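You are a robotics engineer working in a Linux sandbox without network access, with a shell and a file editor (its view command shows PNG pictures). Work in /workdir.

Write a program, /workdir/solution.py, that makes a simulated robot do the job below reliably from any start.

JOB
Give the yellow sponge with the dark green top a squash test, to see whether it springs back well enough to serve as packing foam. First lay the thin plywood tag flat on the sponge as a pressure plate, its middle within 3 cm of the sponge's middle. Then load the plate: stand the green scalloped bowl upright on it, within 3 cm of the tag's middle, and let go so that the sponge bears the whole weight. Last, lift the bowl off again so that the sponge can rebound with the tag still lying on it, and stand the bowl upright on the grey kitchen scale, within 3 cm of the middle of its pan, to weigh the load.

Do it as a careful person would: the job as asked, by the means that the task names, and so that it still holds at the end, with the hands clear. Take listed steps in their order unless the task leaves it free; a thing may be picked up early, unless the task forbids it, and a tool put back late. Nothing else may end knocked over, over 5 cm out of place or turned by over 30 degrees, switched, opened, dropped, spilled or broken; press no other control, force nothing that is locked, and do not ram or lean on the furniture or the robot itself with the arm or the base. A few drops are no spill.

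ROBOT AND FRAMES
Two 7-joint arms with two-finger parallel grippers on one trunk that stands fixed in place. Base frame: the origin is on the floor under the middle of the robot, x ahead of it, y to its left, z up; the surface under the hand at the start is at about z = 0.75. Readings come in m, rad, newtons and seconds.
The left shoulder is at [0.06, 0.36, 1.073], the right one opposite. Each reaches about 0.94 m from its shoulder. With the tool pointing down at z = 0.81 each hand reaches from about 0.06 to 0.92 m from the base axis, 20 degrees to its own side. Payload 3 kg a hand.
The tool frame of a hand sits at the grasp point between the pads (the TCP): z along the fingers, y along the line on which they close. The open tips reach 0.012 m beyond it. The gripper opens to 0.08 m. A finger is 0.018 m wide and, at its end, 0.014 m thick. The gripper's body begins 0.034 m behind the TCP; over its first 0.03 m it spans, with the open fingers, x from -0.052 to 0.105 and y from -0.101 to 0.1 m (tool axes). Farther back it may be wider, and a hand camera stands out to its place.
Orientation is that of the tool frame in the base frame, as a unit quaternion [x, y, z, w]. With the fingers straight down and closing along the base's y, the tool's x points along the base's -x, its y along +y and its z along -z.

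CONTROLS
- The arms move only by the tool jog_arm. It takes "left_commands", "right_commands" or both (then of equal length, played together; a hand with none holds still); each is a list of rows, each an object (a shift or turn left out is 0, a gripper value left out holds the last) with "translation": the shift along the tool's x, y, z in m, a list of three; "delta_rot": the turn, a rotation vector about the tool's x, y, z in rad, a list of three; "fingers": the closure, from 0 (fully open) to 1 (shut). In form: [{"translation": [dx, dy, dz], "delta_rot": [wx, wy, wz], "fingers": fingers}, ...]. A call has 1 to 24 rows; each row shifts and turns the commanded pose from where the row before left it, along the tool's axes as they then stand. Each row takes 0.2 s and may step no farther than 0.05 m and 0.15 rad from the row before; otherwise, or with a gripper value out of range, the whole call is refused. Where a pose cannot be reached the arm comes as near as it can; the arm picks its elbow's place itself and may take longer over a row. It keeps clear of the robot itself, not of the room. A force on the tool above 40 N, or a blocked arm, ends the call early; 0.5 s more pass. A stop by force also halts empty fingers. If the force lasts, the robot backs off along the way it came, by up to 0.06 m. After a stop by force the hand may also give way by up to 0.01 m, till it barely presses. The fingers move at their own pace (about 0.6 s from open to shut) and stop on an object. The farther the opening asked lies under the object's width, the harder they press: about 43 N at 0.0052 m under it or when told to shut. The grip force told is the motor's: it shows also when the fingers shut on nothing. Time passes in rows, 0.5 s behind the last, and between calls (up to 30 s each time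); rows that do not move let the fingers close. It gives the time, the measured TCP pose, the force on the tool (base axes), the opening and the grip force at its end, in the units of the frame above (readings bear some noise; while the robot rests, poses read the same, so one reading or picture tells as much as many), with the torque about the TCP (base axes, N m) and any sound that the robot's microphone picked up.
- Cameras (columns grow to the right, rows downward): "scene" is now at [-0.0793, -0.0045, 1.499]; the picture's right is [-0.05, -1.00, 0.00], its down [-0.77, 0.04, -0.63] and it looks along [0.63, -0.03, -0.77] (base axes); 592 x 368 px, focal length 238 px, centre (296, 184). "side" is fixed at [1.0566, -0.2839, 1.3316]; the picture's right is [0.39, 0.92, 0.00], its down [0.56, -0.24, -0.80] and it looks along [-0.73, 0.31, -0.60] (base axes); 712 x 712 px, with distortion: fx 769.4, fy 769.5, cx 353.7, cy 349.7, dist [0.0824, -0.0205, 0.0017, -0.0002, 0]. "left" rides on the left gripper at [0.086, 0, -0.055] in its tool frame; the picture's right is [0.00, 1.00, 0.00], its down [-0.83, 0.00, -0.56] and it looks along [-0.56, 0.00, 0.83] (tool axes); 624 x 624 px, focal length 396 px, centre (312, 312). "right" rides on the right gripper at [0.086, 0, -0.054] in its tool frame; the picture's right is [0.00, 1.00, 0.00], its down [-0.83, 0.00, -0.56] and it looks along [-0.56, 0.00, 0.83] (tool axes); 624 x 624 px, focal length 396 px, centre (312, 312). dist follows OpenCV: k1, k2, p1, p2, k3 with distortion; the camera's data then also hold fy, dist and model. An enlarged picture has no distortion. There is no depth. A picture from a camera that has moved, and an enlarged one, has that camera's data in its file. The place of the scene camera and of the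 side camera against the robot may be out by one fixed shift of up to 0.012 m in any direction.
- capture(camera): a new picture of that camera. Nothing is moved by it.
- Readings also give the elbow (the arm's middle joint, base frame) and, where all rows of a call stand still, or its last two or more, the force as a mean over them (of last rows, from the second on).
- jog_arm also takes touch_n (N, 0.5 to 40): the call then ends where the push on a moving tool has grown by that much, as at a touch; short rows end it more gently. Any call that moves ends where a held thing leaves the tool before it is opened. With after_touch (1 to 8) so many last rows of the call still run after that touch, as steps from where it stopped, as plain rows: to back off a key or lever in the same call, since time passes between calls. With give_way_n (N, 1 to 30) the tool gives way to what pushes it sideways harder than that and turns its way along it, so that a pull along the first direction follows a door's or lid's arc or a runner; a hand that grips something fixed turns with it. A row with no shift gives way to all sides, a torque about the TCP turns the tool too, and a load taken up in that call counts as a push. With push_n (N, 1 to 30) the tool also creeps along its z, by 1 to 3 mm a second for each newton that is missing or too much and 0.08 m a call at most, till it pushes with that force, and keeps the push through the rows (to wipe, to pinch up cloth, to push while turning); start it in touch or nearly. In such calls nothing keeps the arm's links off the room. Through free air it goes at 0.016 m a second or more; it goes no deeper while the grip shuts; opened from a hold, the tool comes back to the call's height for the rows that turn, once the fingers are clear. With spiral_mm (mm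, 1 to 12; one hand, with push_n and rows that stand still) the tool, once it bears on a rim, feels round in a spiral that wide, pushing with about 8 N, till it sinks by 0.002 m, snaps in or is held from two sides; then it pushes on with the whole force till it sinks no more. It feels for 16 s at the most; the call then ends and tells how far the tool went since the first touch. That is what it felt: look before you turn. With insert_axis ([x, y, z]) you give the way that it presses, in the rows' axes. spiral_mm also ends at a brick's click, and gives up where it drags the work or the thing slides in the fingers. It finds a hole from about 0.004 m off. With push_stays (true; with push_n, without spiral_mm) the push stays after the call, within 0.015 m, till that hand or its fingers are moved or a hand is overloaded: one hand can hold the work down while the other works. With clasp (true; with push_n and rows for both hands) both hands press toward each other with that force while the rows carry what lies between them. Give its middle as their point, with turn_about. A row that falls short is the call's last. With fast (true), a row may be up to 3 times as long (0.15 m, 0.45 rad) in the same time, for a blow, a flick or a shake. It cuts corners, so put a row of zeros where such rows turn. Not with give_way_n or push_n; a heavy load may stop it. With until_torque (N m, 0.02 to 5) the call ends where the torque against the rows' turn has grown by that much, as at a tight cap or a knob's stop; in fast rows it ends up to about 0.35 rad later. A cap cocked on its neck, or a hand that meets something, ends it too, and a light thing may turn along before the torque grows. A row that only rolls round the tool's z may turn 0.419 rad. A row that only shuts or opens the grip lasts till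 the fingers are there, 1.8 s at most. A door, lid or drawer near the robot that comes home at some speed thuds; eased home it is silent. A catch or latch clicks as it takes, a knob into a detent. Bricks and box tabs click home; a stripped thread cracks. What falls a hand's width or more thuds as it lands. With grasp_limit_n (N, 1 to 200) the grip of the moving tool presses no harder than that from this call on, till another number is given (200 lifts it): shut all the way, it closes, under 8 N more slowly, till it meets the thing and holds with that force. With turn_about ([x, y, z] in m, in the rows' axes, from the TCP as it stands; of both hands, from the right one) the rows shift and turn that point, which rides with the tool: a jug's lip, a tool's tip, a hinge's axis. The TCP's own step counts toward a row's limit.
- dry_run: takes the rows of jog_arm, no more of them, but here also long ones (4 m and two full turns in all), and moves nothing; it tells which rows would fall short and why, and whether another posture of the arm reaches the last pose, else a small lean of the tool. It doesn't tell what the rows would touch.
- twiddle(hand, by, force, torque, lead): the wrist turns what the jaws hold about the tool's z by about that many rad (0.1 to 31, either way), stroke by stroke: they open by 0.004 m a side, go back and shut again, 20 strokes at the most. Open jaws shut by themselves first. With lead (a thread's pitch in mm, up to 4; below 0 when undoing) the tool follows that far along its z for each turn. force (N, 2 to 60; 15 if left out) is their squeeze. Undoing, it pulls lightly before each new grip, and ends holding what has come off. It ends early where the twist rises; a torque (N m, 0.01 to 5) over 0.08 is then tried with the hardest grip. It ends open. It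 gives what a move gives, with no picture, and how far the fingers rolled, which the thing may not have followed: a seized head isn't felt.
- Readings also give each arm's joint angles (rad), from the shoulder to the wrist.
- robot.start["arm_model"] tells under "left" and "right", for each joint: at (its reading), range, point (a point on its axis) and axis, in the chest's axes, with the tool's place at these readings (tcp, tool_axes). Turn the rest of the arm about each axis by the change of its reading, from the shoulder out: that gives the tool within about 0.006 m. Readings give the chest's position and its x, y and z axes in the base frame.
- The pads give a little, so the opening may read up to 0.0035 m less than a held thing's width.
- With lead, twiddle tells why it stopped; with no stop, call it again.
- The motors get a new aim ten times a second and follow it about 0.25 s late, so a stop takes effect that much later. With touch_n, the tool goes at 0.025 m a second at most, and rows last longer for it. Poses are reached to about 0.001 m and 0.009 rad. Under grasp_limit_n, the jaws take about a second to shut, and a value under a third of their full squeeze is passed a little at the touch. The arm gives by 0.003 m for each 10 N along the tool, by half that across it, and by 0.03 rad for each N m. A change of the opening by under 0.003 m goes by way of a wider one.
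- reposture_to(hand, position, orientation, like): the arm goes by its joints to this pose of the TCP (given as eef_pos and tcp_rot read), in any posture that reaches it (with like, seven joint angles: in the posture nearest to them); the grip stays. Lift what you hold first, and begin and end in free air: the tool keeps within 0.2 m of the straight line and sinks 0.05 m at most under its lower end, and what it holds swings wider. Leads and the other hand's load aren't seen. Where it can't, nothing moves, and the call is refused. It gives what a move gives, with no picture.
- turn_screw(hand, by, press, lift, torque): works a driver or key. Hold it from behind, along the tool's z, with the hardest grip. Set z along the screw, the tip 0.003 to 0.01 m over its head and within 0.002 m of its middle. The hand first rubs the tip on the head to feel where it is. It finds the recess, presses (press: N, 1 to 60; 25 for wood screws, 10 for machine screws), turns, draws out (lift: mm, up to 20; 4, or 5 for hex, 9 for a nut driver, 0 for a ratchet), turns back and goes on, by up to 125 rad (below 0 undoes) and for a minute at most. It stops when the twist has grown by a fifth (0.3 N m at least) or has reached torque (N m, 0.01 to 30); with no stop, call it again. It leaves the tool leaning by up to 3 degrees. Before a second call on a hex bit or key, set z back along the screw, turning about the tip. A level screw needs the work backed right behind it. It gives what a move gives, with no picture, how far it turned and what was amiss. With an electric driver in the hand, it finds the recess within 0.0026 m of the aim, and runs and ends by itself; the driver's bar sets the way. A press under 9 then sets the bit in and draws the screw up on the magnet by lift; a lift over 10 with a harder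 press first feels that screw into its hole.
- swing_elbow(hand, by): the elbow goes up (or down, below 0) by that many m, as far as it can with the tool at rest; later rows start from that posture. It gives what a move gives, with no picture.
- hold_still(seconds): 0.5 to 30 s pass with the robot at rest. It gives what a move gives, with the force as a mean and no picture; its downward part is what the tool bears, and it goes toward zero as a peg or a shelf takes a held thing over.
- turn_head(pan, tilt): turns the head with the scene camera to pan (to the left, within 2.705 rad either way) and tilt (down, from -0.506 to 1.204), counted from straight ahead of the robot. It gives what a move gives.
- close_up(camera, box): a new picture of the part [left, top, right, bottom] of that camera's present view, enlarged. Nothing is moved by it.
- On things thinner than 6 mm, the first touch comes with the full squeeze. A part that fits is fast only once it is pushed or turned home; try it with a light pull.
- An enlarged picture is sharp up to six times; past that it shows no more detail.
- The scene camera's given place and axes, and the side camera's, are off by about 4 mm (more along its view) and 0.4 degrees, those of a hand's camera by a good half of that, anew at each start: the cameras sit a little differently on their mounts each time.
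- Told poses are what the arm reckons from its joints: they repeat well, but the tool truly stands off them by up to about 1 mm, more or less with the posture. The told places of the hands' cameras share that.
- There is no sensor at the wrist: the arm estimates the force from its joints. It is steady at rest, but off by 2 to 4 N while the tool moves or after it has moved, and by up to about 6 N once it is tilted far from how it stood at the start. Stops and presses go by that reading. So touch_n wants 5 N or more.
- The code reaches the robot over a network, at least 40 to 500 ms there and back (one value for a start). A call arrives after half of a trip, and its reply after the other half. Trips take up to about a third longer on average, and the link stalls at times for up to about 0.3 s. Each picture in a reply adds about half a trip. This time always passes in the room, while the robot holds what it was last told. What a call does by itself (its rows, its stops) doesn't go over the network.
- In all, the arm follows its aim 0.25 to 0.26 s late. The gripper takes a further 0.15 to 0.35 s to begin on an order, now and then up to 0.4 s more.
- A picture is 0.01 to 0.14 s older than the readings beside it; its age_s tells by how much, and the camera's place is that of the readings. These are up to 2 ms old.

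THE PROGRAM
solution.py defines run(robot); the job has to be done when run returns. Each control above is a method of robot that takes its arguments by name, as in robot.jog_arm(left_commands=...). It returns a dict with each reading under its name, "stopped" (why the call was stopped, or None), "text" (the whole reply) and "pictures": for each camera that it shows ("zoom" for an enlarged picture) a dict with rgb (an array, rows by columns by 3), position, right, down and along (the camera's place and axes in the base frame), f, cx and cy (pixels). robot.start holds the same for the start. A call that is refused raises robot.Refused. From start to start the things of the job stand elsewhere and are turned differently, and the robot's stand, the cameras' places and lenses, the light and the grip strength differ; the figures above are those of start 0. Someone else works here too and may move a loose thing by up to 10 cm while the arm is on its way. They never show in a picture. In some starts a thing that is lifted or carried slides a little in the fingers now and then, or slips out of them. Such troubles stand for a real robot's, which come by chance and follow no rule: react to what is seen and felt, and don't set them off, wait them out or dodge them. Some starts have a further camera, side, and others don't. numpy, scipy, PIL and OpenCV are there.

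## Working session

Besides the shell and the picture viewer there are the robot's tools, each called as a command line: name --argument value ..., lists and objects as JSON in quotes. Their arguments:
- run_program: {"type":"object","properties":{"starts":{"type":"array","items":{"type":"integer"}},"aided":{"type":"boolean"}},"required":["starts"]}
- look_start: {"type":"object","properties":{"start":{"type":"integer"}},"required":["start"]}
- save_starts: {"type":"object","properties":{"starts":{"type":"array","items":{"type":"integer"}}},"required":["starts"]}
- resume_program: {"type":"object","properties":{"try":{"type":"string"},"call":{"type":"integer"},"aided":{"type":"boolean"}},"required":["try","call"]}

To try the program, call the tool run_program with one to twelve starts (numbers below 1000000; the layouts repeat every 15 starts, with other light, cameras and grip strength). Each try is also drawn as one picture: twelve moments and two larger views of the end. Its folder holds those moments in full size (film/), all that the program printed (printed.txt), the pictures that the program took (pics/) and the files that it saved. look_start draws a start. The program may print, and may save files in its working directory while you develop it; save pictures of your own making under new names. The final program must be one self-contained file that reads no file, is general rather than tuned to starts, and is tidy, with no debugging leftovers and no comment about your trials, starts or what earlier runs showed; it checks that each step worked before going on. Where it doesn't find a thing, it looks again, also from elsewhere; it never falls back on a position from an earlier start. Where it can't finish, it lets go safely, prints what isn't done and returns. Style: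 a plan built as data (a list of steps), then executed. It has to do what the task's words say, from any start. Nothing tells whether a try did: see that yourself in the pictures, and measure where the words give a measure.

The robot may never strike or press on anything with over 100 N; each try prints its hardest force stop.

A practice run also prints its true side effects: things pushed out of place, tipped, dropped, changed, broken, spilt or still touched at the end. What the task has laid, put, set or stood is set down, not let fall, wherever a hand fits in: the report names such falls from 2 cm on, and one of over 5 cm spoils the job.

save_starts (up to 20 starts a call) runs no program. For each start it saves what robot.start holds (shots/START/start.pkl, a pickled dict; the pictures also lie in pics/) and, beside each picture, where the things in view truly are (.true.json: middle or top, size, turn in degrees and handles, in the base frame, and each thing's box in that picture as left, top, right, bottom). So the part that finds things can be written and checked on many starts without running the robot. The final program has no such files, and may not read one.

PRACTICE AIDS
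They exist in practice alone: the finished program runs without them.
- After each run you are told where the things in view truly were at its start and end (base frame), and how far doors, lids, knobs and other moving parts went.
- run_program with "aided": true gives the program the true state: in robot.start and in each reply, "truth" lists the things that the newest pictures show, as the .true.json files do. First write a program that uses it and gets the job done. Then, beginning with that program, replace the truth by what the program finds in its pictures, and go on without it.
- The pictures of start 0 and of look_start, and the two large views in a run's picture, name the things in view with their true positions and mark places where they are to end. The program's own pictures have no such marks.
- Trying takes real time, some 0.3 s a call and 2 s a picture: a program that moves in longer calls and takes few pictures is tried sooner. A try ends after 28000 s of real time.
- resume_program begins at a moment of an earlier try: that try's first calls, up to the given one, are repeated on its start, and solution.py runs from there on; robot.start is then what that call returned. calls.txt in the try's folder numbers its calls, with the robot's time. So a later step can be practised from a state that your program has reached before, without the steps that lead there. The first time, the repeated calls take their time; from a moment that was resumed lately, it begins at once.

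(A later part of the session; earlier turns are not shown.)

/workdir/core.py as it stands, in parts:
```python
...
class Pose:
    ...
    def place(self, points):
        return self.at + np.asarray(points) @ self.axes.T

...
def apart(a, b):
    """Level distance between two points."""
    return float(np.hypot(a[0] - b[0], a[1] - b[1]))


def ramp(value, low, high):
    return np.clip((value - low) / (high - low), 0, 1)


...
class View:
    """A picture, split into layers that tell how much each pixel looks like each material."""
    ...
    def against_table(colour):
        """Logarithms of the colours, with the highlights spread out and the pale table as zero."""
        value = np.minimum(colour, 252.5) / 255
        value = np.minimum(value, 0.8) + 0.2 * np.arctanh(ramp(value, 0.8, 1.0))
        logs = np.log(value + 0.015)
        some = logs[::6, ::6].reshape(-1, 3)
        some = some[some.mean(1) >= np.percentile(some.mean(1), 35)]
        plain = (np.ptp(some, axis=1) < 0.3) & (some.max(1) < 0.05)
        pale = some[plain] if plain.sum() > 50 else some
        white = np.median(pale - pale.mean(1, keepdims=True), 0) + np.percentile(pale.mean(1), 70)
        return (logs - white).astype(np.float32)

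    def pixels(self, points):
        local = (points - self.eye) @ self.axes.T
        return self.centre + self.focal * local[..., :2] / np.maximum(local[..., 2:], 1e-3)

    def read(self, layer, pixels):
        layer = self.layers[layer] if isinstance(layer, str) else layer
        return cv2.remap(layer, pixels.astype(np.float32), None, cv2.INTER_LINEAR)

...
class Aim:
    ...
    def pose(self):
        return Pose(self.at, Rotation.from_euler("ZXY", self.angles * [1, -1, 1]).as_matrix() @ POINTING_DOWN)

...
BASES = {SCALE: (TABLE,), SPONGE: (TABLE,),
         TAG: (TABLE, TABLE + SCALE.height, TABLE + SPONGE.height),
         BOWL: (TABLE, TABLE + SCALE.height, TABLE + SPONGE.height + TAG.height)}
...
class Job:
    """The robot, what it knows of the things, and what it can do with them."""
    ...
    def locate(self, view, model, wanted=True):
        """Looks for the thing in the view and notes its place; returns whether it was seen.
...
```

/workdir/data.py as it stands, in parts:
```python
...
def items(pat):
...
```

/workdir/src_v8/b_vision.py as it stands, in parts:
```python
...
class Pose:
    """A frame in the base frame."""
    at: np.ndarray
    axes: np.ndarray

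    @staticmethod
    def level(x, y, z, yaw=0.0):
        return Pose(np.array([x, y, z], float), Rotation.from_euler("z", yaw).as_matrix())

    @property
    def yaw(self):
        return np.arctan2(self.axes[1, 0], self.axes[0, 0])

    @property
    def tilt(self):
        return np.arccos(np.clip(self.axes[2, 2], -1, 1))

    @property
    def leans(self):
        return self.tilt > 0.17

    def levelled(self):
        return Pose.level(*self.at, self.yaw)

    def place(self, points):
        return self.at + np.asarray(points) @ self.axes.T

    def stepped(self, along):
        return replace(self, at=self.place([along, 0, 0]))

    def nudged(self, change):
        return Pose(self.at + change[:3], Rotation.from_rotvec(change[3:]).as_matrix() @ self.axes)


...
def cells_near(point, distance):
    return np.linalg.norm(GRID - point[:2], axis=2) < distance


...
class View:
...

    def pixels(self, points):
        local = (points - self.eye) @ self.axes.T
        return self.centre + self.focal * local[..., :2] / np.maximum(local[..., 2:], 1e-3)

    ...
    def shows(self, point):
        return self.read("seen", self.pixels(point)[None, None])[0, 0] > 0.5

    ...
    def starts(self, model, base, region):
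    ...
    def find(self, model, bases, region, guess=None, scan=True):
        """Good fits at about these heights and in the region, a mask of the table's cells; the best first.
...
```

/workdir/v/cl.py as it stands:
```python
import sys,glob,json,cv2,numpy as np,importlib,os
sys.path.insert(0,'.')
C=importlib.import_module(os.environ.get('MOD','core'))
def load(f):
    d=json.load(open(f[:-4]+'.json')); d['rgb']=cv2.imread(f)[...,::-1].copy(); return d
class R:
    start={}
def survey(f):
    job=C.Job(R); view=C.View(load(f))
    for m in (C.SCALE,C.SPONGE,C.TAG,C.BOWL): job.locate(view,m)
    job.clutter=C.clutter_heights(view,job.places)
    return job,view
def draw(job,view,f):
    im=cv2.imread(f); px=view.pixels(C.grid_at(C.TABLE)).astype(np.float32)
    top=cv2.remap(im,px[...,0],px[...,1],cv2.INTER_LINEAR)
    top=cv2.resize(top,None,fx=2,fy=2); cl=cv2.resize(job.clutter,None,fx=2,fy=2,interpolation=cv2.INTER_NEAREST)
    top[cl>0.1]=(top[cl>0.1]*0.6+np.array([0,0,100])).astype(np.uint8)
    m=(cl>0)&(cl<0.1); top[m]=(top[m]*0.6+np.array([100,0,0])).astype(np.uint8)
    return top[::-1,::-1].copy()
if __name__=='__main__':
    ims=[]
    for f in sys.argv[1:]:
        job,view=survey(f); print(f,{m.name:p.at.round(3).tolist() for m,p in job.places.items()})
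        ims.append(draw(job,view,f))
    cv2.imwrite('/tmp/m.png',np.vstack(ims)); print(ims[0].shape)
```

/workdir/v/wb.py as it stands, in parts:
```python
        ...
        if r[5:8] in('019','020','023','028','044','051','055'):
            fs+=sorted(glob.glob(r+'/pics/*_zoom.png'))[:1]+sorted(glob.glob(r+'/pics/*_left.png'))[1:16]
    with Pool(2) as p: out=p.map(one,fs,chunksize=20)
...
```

View /tmp/m.png

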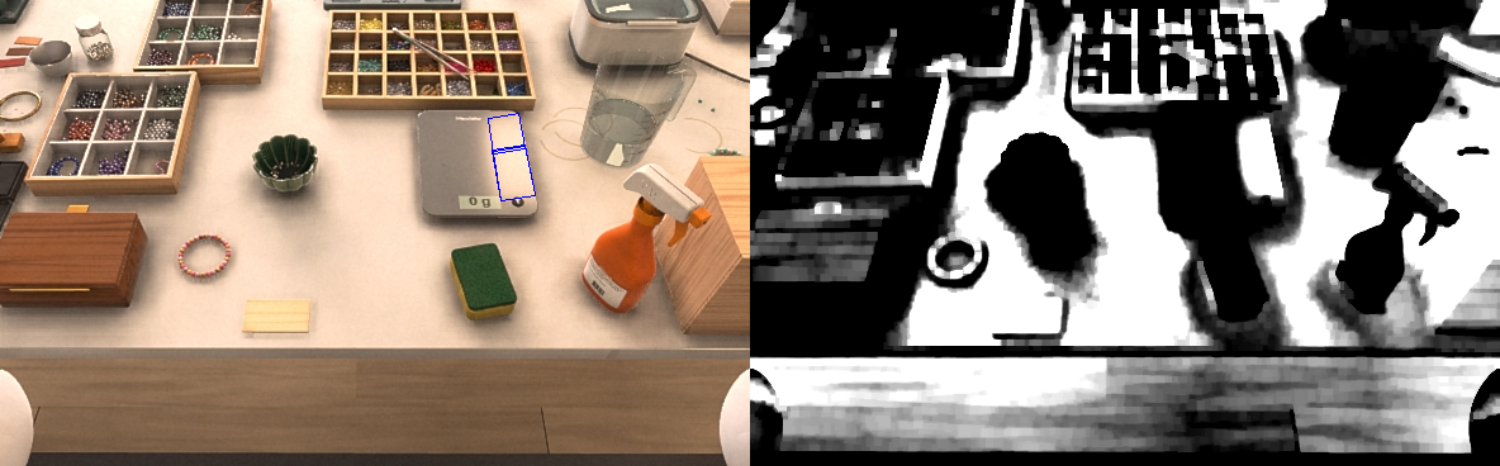

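```bash
cd /workdir && ls shots && ls shots/0 shots/0/pics && python - <<'E'
import json,glob
for s in (0,15,1,16):
    for f in glob.glob(f'shots/{s}/pics/*scene.true.json'):
        d=json.load(open(f)); 
        d=d if isinstance(d,list) else d.get('things',d)
        for t in d:
            n=t.get('name','')
            if any(k in n for k in('tag','sponge','bowl','scale')): print(s,t)
E
ls runs/055_start12506
```

```text
0
1
10
11
12
13
14
15
16
17
18
19
2
3
4
5
6
7
8
9
shots/0:
pics
start.pkl

shots/0/pics:
000_left.json
000_left.png
000_left.true.json
000_right.json
000_right.png
000_right.true.json
000_scene.json
000_scene.png
000_scene.true.json
000_side.json
000_side.png
000_side.true.json
0 {'name': 'plywood gift tag', 'centre': [0.337, 0.135, 0.751], 'size': [0.085, 0.048, 0.003], 'yaw': 90.0, 'tilt': 0, 'foot_top_z': [0.75, 0.753], 'box': [237, 223, 262, 237]}
0 {'name': 'sponge', 'centre': [0.413, -0.09, 0.766], 'corners': [[0.364, -0.113, 0.753], [0.416, -0.144, 0.767], [0.462, -0.067, 0.779], [0.41, -0.036, 0.753]], 'top_z': 0.782, 'box': [297, 194, 327, 220]}
0 {'name': 'green scalloped bowl', 'centre': [0.571, 0.037, 0.775], 'size': [0.096, 0.096, 0.05], 'yaw': 13.0, 'tilt': 0, 'foot_top_z': [0.75, 0.8], 'box': [265, 162, 289, 183]}
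0 {'name': 'kitchen scale pan', 'top': [0.618, -0.15, 0.768], 'size': [0.146, 0.14], 'yaw': -90.0}
0 {'name': 'kitchen scale tare button', 'centre': [0.514, -0.205, 0.769], 'handles': [[0.514, -0.205, 0.771]], 'moves': 'slides', 'axis': [0.0, 0.0, -1.0], 'now': -0.0, 'shut_open': [0.0, 0.002]}
0 {'name': 'kitchen scale', 'centre': [0.6, -0.15, 0.759], 'size': [0.17, 0.22, 0.018], 'yaw': -90.0, 'tilt': 0, 'foot_top_z': [0.75, 0.768], 'box': [301, 151, 346, 191]}
15 {'name': 'plywood gift tag', 'centre': [0.337, 0.135, 0.751], 'size': [0.085, 0.048, 0.003], 'yaw': 90.0, 'tilt': 0, 'foot_top_z': [0.75, 0.753], 'box': [190, 261, 223, 283]}
15 {'name': 'sponge', 'centre': [0.413, -0.09, 0.766], 'corners': [[0.364, -0.113, 0.753], [0.416, -0.144, 0.767], [0.462, -0.067, 0.779], [0.41, -0.036, 0.753]], 'top_z': 0.782, 'box': [265, 216, 303, 247]}
15 {'name': 'green scalloped bowl', 'centre': [0.571, 0.037, 0.775], 'size': [0.096, 0.096, 0.05], 'yaw': 13.0, 'tilt': 0, 'foot_top_z': [0.75, 0.8], 'box': [219, 179, 250, 206]}
15 {'name': 'kitchen scale pan', 'top': [0.618, -0.15, 0.768], 'size': [0.146, 0.14], 'yaw': -90.0}
15 {'name': 'kitchen scale tare button', 'centre': [0.514, -0.205, 0.769], 'handles': [[0.514, -0.205, 0.771]], 'moves': 'slides', 'axis': [0.0, 0.0, -1.0], 'now': -0.0, 'shut_open': [0.0, 0.002]}
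15 {'name': 'kitchen scale', 'centre': [0.6, -0.15, 0.759], 'size': [0.17, 0.22, 0.018], 'yaw': -90.0, 'tilt': 0, 'foot_top_z': [0.75, 0.768], 'box': [263, 157, 324, 211]}
1 {'name': 'plywood gift tag', 'centre': [0.525, 0.193, 0.751], 'size': [0.085, 0.048, 0.003], 'yaw': 90.0, 'tilt': 0, 'foot_top_z': [0.75, 0.753], 'box': [263, 222, 285, 233]}
1 {'name': 'sponge', 'centre': [0.425, 0.135, 0.766], 'corners': [[0.392, 0.178, 0.753], [0.398, 0.088, 0.753], [0.458, 0.092, 0.753], [0.452, 0.182, 0.767]], 'top_z': 0.782, 'box': [270, 237, 296, 257]}
1 {'name': 'green scalloped bowl', 'centre': [0.639, 0.225, 0.775], 'size': [0.096, 0.096, 0.05], 'yaw': -177.0, 'tilt': 0, 'foot_top_z': [0.75, 0.8], 'box': [261, 193, 283, 211]}
1 {'name': 'kitchen scale pan', 'top': [0.568, -0.1, 0.768], 'size': [0.146, 0.14], 'yaw': -90.0}
1 {'name': 'kitchen scale', 'centre': [0.55, -0.1, 0.759], 'size': [0.17, 0.22, 0.018], 'yaw': -90.0, 'tilt': 0, 'foot_top_z': [0.75, 0.768], 'box': [323, 208, 367, 253]}
1 {'name': 'kitchen scale tare button', 'centre': [0.464, -0.155, 0.769], 'handles': [[0.464, -0.155, 0.771]], 'moves': 'slides', 'axis': [0.0, 0.0, -1.0], 'now': -0.0, 'shut_open': [0.0, 0.002]}
16 {'name': 'plywood gift tag', 'centre': [0.525, 0.193, 0.751], 'size': [0.085, 0.048, 0.003], 'yaw': 90.0, 'tilt': 0, 'foot_top_z': [0.75, 0.753], 'box': [171, 133, 200, 150]}
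16 {'name': 'sponge', 'centre': [0.425, 0.135, 0.766], 'corners': [[0.392, 0.178, 0.753], [0.398, 0.088, 0.753], [0.458, 0.092, 0.753], [0.452, 0.182, 0.767]], 'top_z': 0.782, 'box': [186, 147, 224, 177]}
16 {'name': 'green scalloped bowl', 'centre': [0.639, 0.225, 0.775], 'size': [0.096, 0.096, 0.05], 'yaw': -177.0, 'tilt': 0, 'foot_top_z': [0.75, 0.8], 'box': [152, 93, 185, 121]}
16 {'name': 'kitchen scale pan', 'top': [0.568, -0.1, 0.768], 'size': [0.146, 0.14], 'yaw': -90.0}
16 {'name': 'kitchen scale tare button', 'centre': [0.464, -0.155, 0.769], 'handles': [[0.464, -0.155, 0.771]], 'moves': 'slides', 'axis': [0.0, 0.0, -1.0], 'now': -0.0, 'shut_open': [0.0, 0.002]}
16 {'name': 'kitchen scale', 'centre': [0.55, -0.1, 0.759], 'size': [0.17, 0.22, 0.018], 'yaw': -90.0, 'tilt': 0, 'foot_top_z': [0.75, 0.768], 'box': [247, 89, 310, 148]}
calls.txt
film
film.png
pics
printed.txt
solution.py
```

```bash
cd /workdir && cat > v/head.py <<'E'
"""Head-picture survey against the true places, with optional made-up colour casts."""
import sys,glob,json,cv2,numpy as np,re,os,pickle
sys.path.insert(0,'.'); sys.path.insert(0,'v')
from cl import *
from multiprocessing import Pool
cv2.setNumThreads(1)
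NAMES={'plywood gift tag':'tag','sponge':'sponge','green scalloped bowl':'bowl','kitchen scale':'scale'}
TRUTH={}
for s in range(15):
    t={}
    for f in glob.glob(f'shots/{s}/pics/*.true.json'):
        d=json.load(open(f)); d=d if isinstance(d,list) else d.get('things',d)
        for x in d:
            if x.get('name') in NAMES: t[NAMES[x['name']]]=np.array(x['centre'])
    TRUTH[s]=t
def heads():
    out={}
    for r in sorted(glob.glob('runs/0*_start*')):
        s=int(r.split('start')[1]); z=sorted(glob.glob(r+'/pics/*_zoom.png'))
        if z and int(os.path.basename(z[0])[:3])<9 and int(r[5:8])>=5 and s not in out: out[s]=z[0]
    return out
def cast(p,g):
    if g!=(1,1,1): p['rgb']=np.clip(p['rgb']*np.array(g),0,255).astype(np.uint8)
    return p
def one(a):
    s,f,g=a
    job=C.Job(R); v=C.View(cast(load(f),g)); res={}
    for m in (C.SCALE,C.SPONGE,C.TAG,C.BOWL):
        ok=job.locate(v,m)
        res[m.name]=(None if not ok else C.apart(job.places[m].at,TRUTH[s%15][m.name]), m in job.sure_places)
    return s,f,g,res
if __name__=='__main__':
    gs=[eval(x) for x in sys.argv[1:]] or [(1,1,1)]
    H=heads()
    for g in gs:
        with Pool(2) as p: out=p.map(one,[(s,f,g) for s,f in H.items()],chunksize=4)
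        print('cast',g,len(out),'pictures')
        for n in ('scale','sponge','tag','bowl'):
            miss=[s for s,f,_,r in out if r[n][0] is None]
            wrong=[(s,'sure' if r[n][1] else '') for s,f,_,r in out if r[n][0] is not None and r[n][0]>0.025]
            unsure=[s for s,f,_,r in out if r[n][0] is not None and r[n][0]<=0.025 and not r[n][1]]
            print('  ',n,'missed',miss,'wrong',wrong,'unclear',len(unsure),unsure[:12])
E
time python v/head.py
```

```text
multiprocessing.pool.RemoteTraceback: 
"""
Traceback (most recent call last):
  File "/workdir/v/head.py", line 30, in one
    res[m.name]=(None if not ok else C.apart(job.places[m].at,TRUTH[s%15][m.name]), m in job.sure_places)
                                                              ~~~~~~~~~~~^^^^^^^^
KeyError: 'scale'
"""

The above exception was the direct cause of the following exception:

Traceback (most recent call last):
  File "/workdir/v/head.py", line 36, in <module>
    with Pool(2) as p: out=p.map(one,[(s,f,g) for s,f in H.items()],chunksize=4)
                           ~~~~~^^^^^^^^^^^^^^^^^^^^^^^^^^^^^^^^^^^^^^^^^^^^^^^^
KeyError: 'scale'

real	0m26.319s
user	0m51.039s
sys	0m0.252s
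```

```bash
cd /workdir && python - <<'E'
import json,glob
for s in range(15):
    names=set()
    for f in glob.glob(f'shots/{s}/pics/*.true.json'):
        d=json.load(open(f)); d=d if isinstance(d,list) else d.get('things',d)
        for t in d:
            n=t.get('name','')
            if any(k in n for k in('tag','sponge','bowl','scale')): names.add((n,tuple(t.get('centre',t.get('top')))))
    print(s,sorted(names))
E
```

```text
0 [('green scalloped bowl', (0.571, 0.037, 0.775)), ('kitchen scale', (0.6, -0.15, 0.759)), ('kitchen scale pan', (0.618, -0.15, 0.768)), ('kitchen scale tare button', (0.514, -0.205, 0.769)), ('plywood gift tag', (0.337, 0.135, 0.751)), ('sponge', (0.413, -0.09, 0.766))]
1 [('green scalloped bowl', (0.639, 0.225, 0.775)), ('kitchen scale', (0.55, -0.1, 0.759)), ('kitchen scale pan', (0.568, -0.1, 0.768)), ('kitchen scale tare button', (0.464, -0.155, 0.769)), ('plywood gift tag', (0.525, 0.193, 0.751)), ('sponge', (0.425, 0.135, 0.766))]
2 [('green scalloped bowl', (0.623, 0.219, 0.775)), ('kitchen scale', (0.6, -0.1, 0.759)), ('kitchen scale pan', (0.618, -0.1, 0.768)), ('kitchen scale tare button', (0.514, -0.155, 0.769)), ('plywood gift tag', (0.525, 0.049, 0.751)), ('sponge', (0.376, 0.085, 0.766))]
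3 [('green scalloped bowl', (0.584, 0.102, 0.775)), ('kitchen scale pan', (0.618, -0.15, 0.768)), ('plywood gift tag', (0.406, 0.053, 0.751)), ('sponge', (0.345, -0.185, 0.766))]
4 [('green scalloped bowl', (0.601, 0.213, 0.775)), ('kitchen scale', (0.55, -0.15, 0.759)), ('kitchen scale pan', (0.568, -0.15, 0.768)), ('kitchen scale tare button', (0.464, -0.205, 0.769)), ('plywood gift tag', (0.468, -0.002, 0.751)), ('sponge', (0.333, -0.056, 0.766))]
5 [('green scalloped bowl', (0.624, 0.273, 0.775)), ('kitchen scale', (0.6, -0.1, 0.759)), ('kitchen scale pan', (0.618, -0.1, 0.768)), ('kitchen scale tare button', (0.514, -0.155, 0.769)), ('plywood gift tag', (0.632, 0.14, 0.751)), ('sponge', (0.46, 0.126, 0.766))]
6 [('green scalloped bowl', (0.606, 0.15, 0.775)), ('kitchen scale', (0.55, -0.2, 0.759)), ('kitchen scale pan', (0.568, -0.2, 0.768)), ('kitchen scale tare button', (0.464, -0.255, 0.769)), ('plywood gift tag', (0.495, -0.009, 0.751)), ('sponge', (0.359, -0.106, 0.766))]
7 [('green scalloped bowl', (0.665, 0.268, 0.775)), ('kitchen scale', (0.6, -0.1, 0.759)), ('kitchen scale pan', (0.618, -0.1, 0.768)), ('kitchen scale tare button', (0.514, -0.155, 0.769)), ('plywood gift tag', (0.37, -0.05, 0.751)), ('sponge', (0.57, 0.091, 0.766))]
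8 [('green scalloped bowl', (0.574, 0.123, 0.775)), ('kitchen scale', (0.55, -0.2, 0.759)), ('kitchen scale pan', (0.568, -0.2, 0.768)), ('kitchen scale tare button', (0.464, -0.255, 0.769)), ('plywood gift tag', (0.502, -0.053, 0.751)), ('sponge', (0.298, -0.229, 0.766))]
9 [('green scalloped bowl', (0.553, 0.218, 0.775)), ('kitchen scale', (0.6, -0.15, 0.759)), ('kitchen scale pan', (0.618, -0.15, 0.768)), ('kitchen scale tare button', (0.514, -0.205, 0.769)), ('plywood gift tag', (0.347, 0.015, 0.751)), ('sponge', (0.393, -0.148, 0.766))]
10 [('green scalloped bowl', (0.665, 0.195, 0.775)), ('kitchen scale', (0.65, -0.1, 0.759)), ('kitchen scale pan', (0.668, -0.1, 0.768)), ('kitchen scale tare button', (0.564, -0.155, 0.769)), ('plywood gift tag', (0.488, 0.076, 0.751)), ('sponge', (0.466, -0.088, 0.766))]
11 [('green scalloped bowl', (0.573, 0.135, 0.775)), ('kitchen scale', (0.6, -0.15, 0.759)), ('kitchen scale pan', (0.618, -0.15, 0.768)), ('kitchen scale tare button', (0.514, -0.205, 0.769)), ('plywood gift tag', (0.336, 0.13, 0.751)), ('sponge', (0.381, -0.14, 0.766))]
12 [('green scalloped bowl', (0.595, 0.199, 0.775)), ('kitchen scale', (0.6, -0.15, 0.759)), ('kitchen scale pan', (0.618, -0.15, 0.768)), ('kitchen scale tare button', (0.514, -0.205, 0.769)), ('plywood gift tag', (0.577, 0.077, 0.751)), ('sponge', (0.406, -0.134, 0.766))]
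13 [('green scalloped bowl', (0.656, 0.207, 0.775)), ('kitchen scale', (0.65, -0.1, 0.759)), ('kitchen scale pan', (0.668, -0.1, 0.768)), ('kitchen scale tare button', (0.564, -0.155, 0.769)), ('plywood gift tag', (0.486, 0.07, 0.751)), ('sponge', (0.388, 0.009, 0.766))]
14 [('green scalloped bowl', (0.585, 0.178, 0.775)), ('kitchen scale', (0.6, -0.15, 0.759)), ('kitchen scale pan', (0.618, -0.15, 0.768)), ('kitchen scale tare button', (0.514, -0.205, 0.769)), ('plywood gift tag', (0.33, 0.236, 0.751)), ('sponge', (0.358, -0.113, 0.766))]
```

```bash
cd /workdir && sed -i "s/^    TRUTH\[s\]=t/    t.setdefault('scale',np.array([0.6,-0.15,0.759])); TRUTH[s]=t/" v/head.py && time python v/head.py
```

```text
cast (1, 1, 1) 103 pictures
   scale missed [10676, 11774] wrong [] unclear 9 [8, 13, 22, 6044, 721, 10188, 11896, 11957, 12872]
   sponge missed [] wrong [] unclear 0 []
   tag missed [599, 12201, 12567] wrong [(12506, '')] unclear 1 [10737]
   bowl missed [] wrong [(660, 'sure'), (11347, 'sure')] unclear 0 []
real	0m30.093s
user	0m58.816s
sys	0m0.259s
```

```bash
cd /workdir && cat > v/headshow.py <<'E'
import sys
sys.path.insert(0,'.'); sys.path.insert(0,'v')
from head import *
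H=heads(); ims=[]
for a in sys.argv[1:]:
    s,layer=a.split(':'); f=H[int(s)]; job=C.Job(R); v=C.View(load(f)); im=cv2.imread(f)
    for m in (C.SCALE,C.SPONGE,C.TAG,C.BOWL):
        if job.locate(v,m): cv2.polylines(im,[cv2.convexHull(v.pixels(job.places[m].place(m.face)).astype(np.int32))],True,(255,0,0),1)
    cv2.putText(im,s,(5,25),0,0.9,(0,0,255),2)
    o=np.hstack([im,cv2.cvtColor((np.clip(v.layers[layer],0,1)*255).astype(np.uint8),cv2.COLOR_GRAY2BGR)])
    o=o[:int(o.shape[0]*0.82)]
    ims.append(cv2.resize(o,(950,260)))
if len(ims)%2: ims.append(ims[0]*0)
cv2.imwrite('/tmp/m.png',np.vstack([np.hstack(ims[i:i+2]) for i in range(0,len(ims),2)]))
E
python v/headshow.py 10676:display 11774:display 599:wood 12201:wood 12567:wood 10737:wood 660:hollow 11347:hollow
```

```text
(no output)
```

View /tmp/m.png

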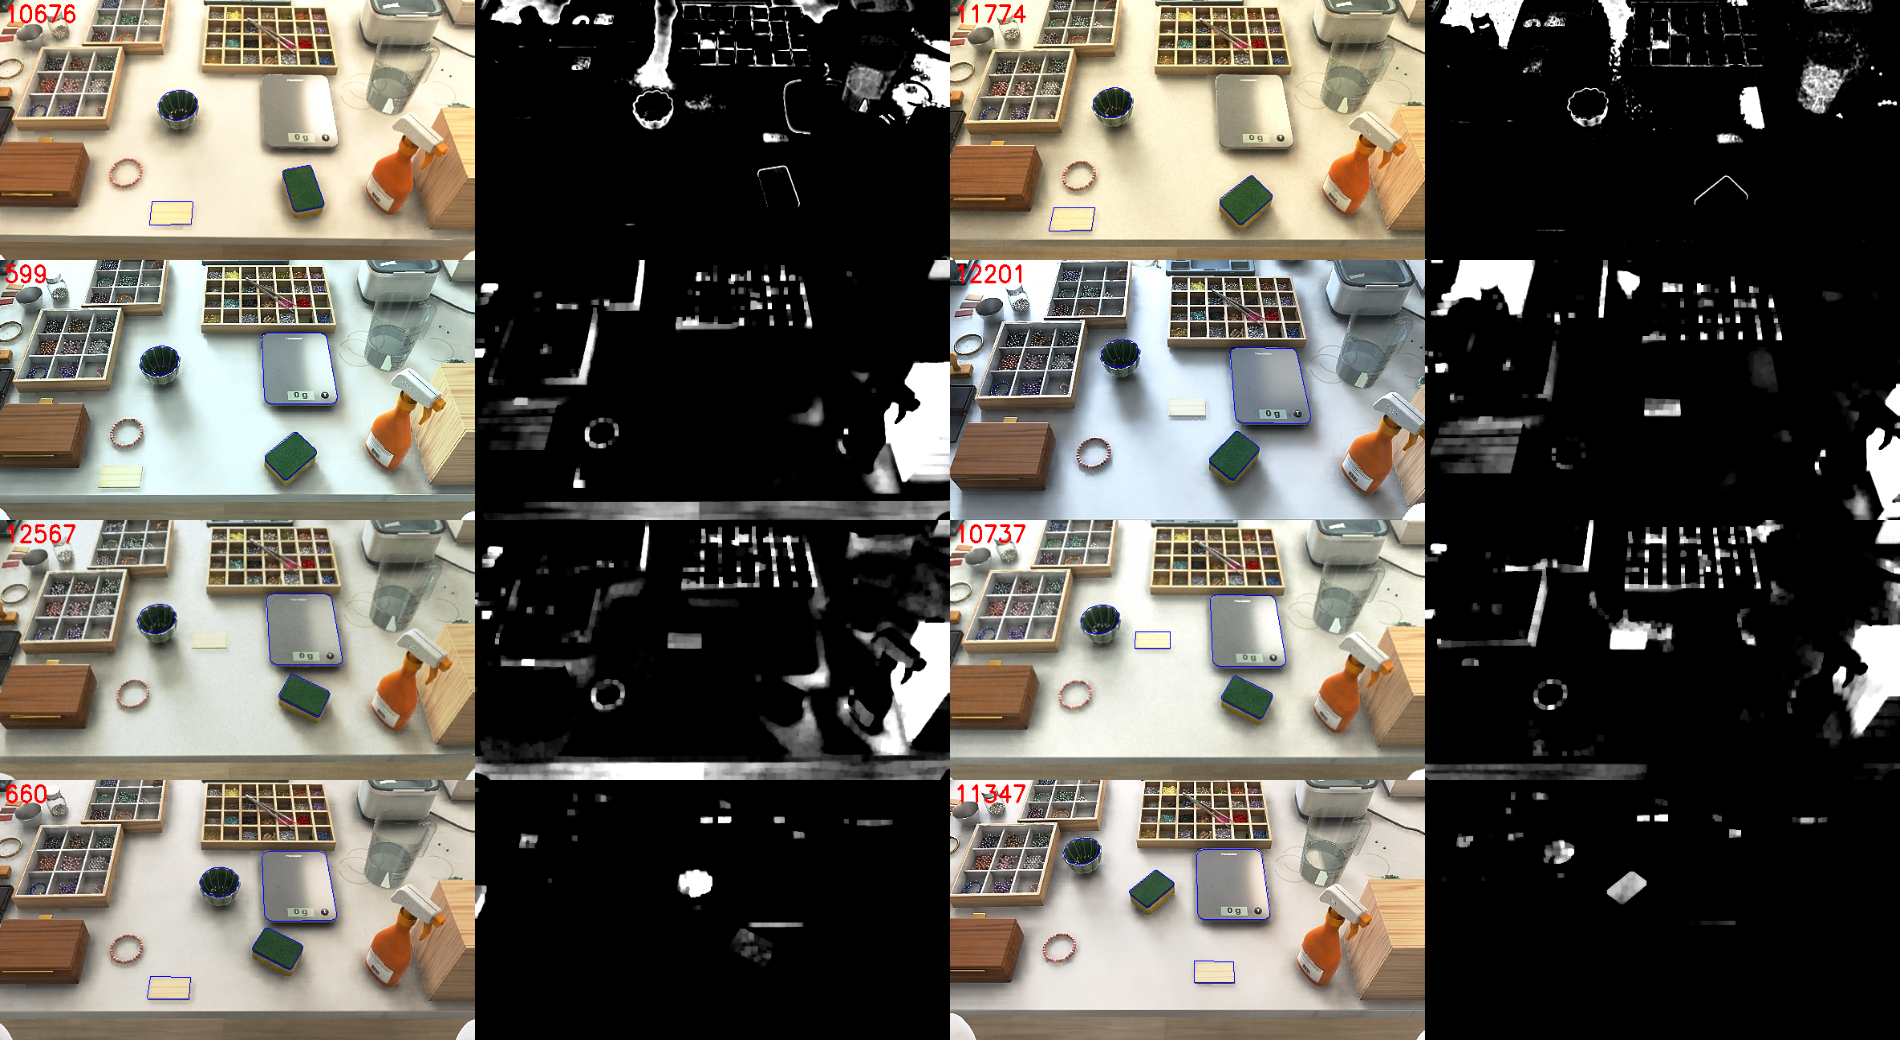

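```bash
cd /workdir && cp core.py /tmp/old8.py && python - <<'E'
s=open('src/b_vision.py').read()
old=s[s.index("        plain = (np.ptp(some"):s.index("        return (logs - white)")]
new='''        hues, cast = some - some.mean(1, keepdims=True), 0.0
        for spread in (0.3, 0.2, 0.15, 0.15):
            plain = (np.ptp(hues - cast, axis=1) < spread) & (some.max(1) < 0.05)
            plain |= plain.sum() < 50
            cast = np.median(hues[plain], 0)
        white = cast + np.percentile(some[plain].mean(1), 70)
'''
open('src/b_vision.py','w').write(s.replace(old,new))
E
./build.sh; python v/head.py; python v/headshow.py 12506:wood 11957:wood 599:wood 12201:wood 12567:wood 10737:wood
```

```text
cast (1, 1, 1) 103 pictures
   scale missed [10676, 11774] wrong [] unclear 9 [8, 13, 22, 6044, 721, 10188, 11896, 11957, 12872]
   sponge missed [] wrong [] unclear 0 []
   tag missed [599, 12567] wrong [(12506, '')] unclear 1 [10737]
   bowl missed [] wrong [(660, 'sure'), (11347, 'sure')] unclear 0 []
```

View /tmp/m.png

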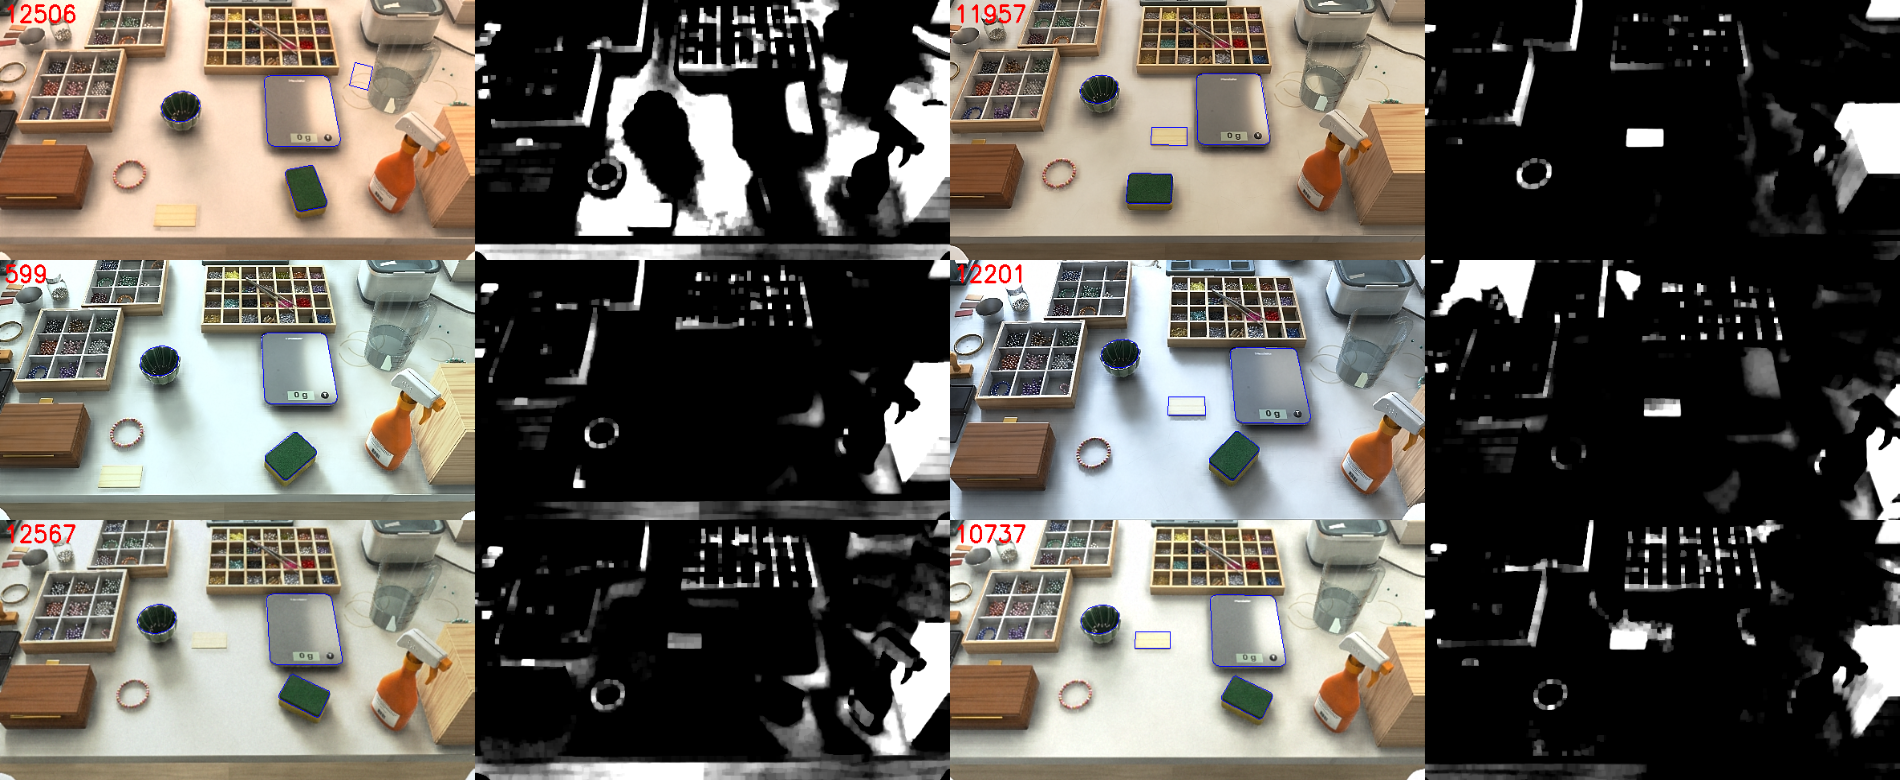

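```bash
cd /workdir && cat > /tmp/px.py <<'E'
import sys
sys.path.insert(0,'.'); sys.path.insert(0,'v')
from head import *
H=heads()
for s in map(int,sys.argv[1:]):
    f=H[s]; v=C.View(load(f)); c=v.layers['colour']; L=C.View.against_table(c); t=TRUTH[s%15]['tag']
    print(s)
    for n,p in (('tag',t),('left',t+[0,.08,0]),('right',t+[0,-.08,0]),('far',t+[.06,0,0]),('mid',np.array([.5,0.02,.75])),('shadow',TRUTH[s%15]['bowl']+[-.08,-.02,-.025])):
        u,w=v.pixels(p).astype(int); a=c[w-4:w+5,u-4:u+5].reshape(-1,3).mean(0); l=L[w-4:w+5,u-4:u+5].reshape(-1,3).mean(0)
        print('  ',n,a.round(0),'green %.3f yellow %.3f light %.3f'%(l[1]-l[0],l[1]-l[2],l.mean()))
    value=np.minimum(c,252.5)/255; value=np.minimum(value,0.8)+0.2*np.arctanh(C.ramp(value,0.8,1.0)); logs=np.log(value+0.015)
    some=logs[::6,::6].reshape(-1,3); o=np.argsort(some.mean(1)); 
    for q in range(3,10):
        part=some[o[len(o)*q//10:len(o)*(q+1)//10]]; m=np.median(part,0); print('     decile',q,'g-r %.3f g-b %.3f light %.2f'%(np.median(part[:,1]-part[:,0]),np.median(part[:,1]-part[:,2]),m.mean()))
E
python /tmp/px.py 12506 599 12567 12201
```

```text
12506
   tag [254. 222. 161.] green -0.129 yellow 0.167 light 0.148
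   left [254. 222. 197.] green -0.130 yellow -0.026 light 0.214
   right [250. 217. 191.] green -0.105 yellow -0.021 light 0.180
   far [253. 221. 196.] green -0.122 yellow -0.026 light 0.207
   mid [254. 223. 197.] green -0.125 yellow -0.023 light 0.217
   shadow [203. 178. 154.] green 0.025 yellow -0.010 light -0.066
     decile 3 g-r -0.246 g-b 0.277 light -0.87
     decile 4 g-r -0.177 g-b 0.180 light -0.75
     decile 5 g-r -0.149 g-b 0.154 light -0.59
     decile 6 g-r -0.149 g-b 0.150 light -0.36
     decile 7 g-r -0.177 g-b 0.150 light -0.19
     decile 8 g-r -0.262 g-b 0.133 light -0.10
     decile 9 g-r -0.260 g-b 0.126 light -0.05
599
   tag [237. 250. 215.] green 0.063 yellow 0.224 light 0.145
   left [166. 181. 173.] green -0.002 yellow 0.002 light -0.198
   right [230. 253. 255.] green 0.153 yellow -0.045 light 0.254
   far [164. 176. 169.] green -0.017 yellow -0.001 light -0.232
   mid [233. 255. 255.] green 0.141 yellow -0.042 light 0.260
   shadow [159. 176. 167.] green 0.010 yellow 0.008 light -0.232
     decile 3 g-r -0.030 g-b 0.200 light -0.85
     decile 4 g-r 0.058 g-b 0.061 light -0.72
     decile 5 g-r 0.079 g-b 0.047 light -0.53
     decile 6 g-r 0.074 g-b 0.053 light -0.31
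     decile 7 g-r 0.084 g-b 0.042 light -0.15
     decile 8 g-r 0.136 g-b 0.020 light -0.03
     decile 9 g-r 0.222 g-b 0.000 light 0.09
12567
   tag [233. 232. 206.] green -0.022 yellow 0.067 light 0.042
   left [107. 109. 100.] green 0.001 yellow 0.015 light -0.729
   right [223. 228. 222.] green 0.013 yellow -0.034 light 0.045
   far [227. 232. 228.] green 0.016 yellow -0.041 light 0.070
   mid [224. 230. 224.] green 0.016 yellow -0.033 light 0.051
   shadow [151. 153. 137.] green -0.002 yellow 0.042 light -0.381
     decile 3 g-r -0.106 g-b 0.251 light -0.81
     decile 4 g-r -0.094 g-b 0.227 light -0.73
     decile 5 g-r -0.011 g-b 0.113 light -0.58
     decile 6 g-r -0.008 g-b 0.111 light -0.39
     decile 7 g-r 0.008 g-b 0.080 light -0.25
     decile 8 g-r 0.020 g-b 0.048 light -0.15
     decile 9 g-r 0.031 g-b 0.030 light -0.10
12201
   tag [240. 245. 234.] green -0.012 yellow 0.145 light 0.186
   left [195. 213. 229.] green 0.024 yellow -0.033 light 0.031
   right [205. 224. 239.] green 0.027 yellow -0.059 light 0.091
   far [229. 245. 254.] green 0.058 yellow -0.075 light 0.236
   mid [241. 247. 236.] green 0.001 yellow 0.155 light 0.200
   shadow [113. 120. 122.] green -0.009 yellow 0.030 light -0.545
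     decile 3 g-r 0.014 g-b 0.005 light -0.80
     decile 4 g-r 0.037 g-b -0.011 light -0.68
     decile 5 g-r 0.043 g-b -0.020 light -0.55
     decile 6 g-r 0.052 g-b -0.026 light -0.38
     decile 7 g-r 0.065 g-b -0.055 light -0.19
     decile 8 g-r 0.082 g-b -0.098 light -0.07
     decile 9 g-r 0.105 g-b -0.100 light 0.05
```

```bash
cd /workdir && cp src_v8/b_vision.py src/b_vision.py && python - <<'E'
s=open('src/b_vision.py').read()
old=s[s.index("    @staticmethod\n    def against_table"):s.index("    def pixels(self")]
new='''    @staticmethod
    def table_colour(logs):
        """The hue and the lightness of the pale pixels, which mostly show the table."""
        some = logs[::6, ::6].reshape(-1, 3)
        some = some[some.mean(1) >= np.percentile(some.mean(1), 35)]
        hues, hue = some - some.mean(1, keepdims=True), 0.0
        for spread in (0.3, 0.2, 0.15):
            plain = (np.ptp(hues - hue, axis=1) < spread) & (some.max(1) < 0.05)
            plain |= plain.sum() < 50
            hue = np.median(hues[plain], 0)
        return hue, np.percentile(some[plain].mean(1), 70)

    @classmethod
    def against_table(cls, colour):
        """Logarithms of the colours, with the highlights spread out and the pale table as zero."""
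        cast, _ = cls.table_colour(np.log(colour / 255 + 0.015))
        value = np.minimum(colour / 255 / np.exp(cast), 0.99)
        logs = np.log(np.minimum(value, 0.8) + 0.2 * np.arctanh(ramp(value, 0.8, 1.0)) + 0.015)
        return (logs - sum(cls.table_colour(logs))).astype(np.float32)

'''
open('src/b_vision.py','w').write(s.replace(old,new))
E
./build.sh; python v/head.py; python v/headshow.py 12506:wood 11957:wood 599:wood 12201:wood 12567:wood 10737:wood 10676:display 11774:display
cat > v/handset.py <<'E'
"""Caches the v8 fits of a sample of hand pictures (those that agree with a true place)."""
import sys,os
os.environ['MOD']='old8'; sys.path.insert(0,'/tmp'); sys.path.insert(0,'.'); sys.path.insert(0,'v')
from head import *
def one(a):
    s,f=a; v=C.View(load(f)); T=TRUTH[s%15]; out=[]
    spots={'tag':[T['tag'],T['sponge']],'sponge':[T['sponge']],'bowl':[T['bowl'],T['sponge'],T['scale']+[.018,0,0]],'scale':[T['scale']]}
    for m in (C.TAG,C.SPONGE,C.BOWL,C.SCALE):
        near=[p for p in spots[m.name] if v.shows(p) and np.linalg.norm(p-v.eye)<0.3]
        if not near: continue
        region=np.any([C.cells_near(p,0.03) for p in near],0)
        ms=[x for b in C.BASES[m] for st in v.starts(m,b,region)[:(24 if m is C.SCALE else 1)] for x in v.find(m,C.BASES[m],region,st,False)]
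        ms=[x for x in ms if not x.pose.leans]
        if ms:
            x=max(ms,key=lambda x:x.merit); out.append((s,f,m.name,x.pose.at,x.pose.axes,x.in_view,x.support))
    return out
if __name__=='__main__':
    jobs=[]
    for s,z in heads().items():
        fs=sorted(glob.glob(os.path.dirname(z)+'/*_left.png'))[1:]
        jobs+=[(s,f) for f in sorted(set(fs[:6]+fs[-3:]))]
    with Pool(2) as p: res=sum(p.map(one,jobs,chunksize=8),[])
    pickle.dump(res,open('v/handset.pkl','wb')); print(len(jobs),len(res))
E
time python v/handset.py
```

```text
cast (1, 1, 1) 103 pictures
   scale missed [] wrong [] unclear 10 [8, 13, 22, 6044, 721, 10188, 10676, 11896, 11957, 12872]
   sponge missed [] wrong [] unclear 0 []
   tag missed [11652, 11774, 12506, 12567] wrong [] unclear 0 []
   bowl missed [] wrong [(660, 'sure'), (11347, 'sure')] unclear 0 []
852 1043
real	1m57.072s
user	3m48.318s
sys	0m2.589s
```

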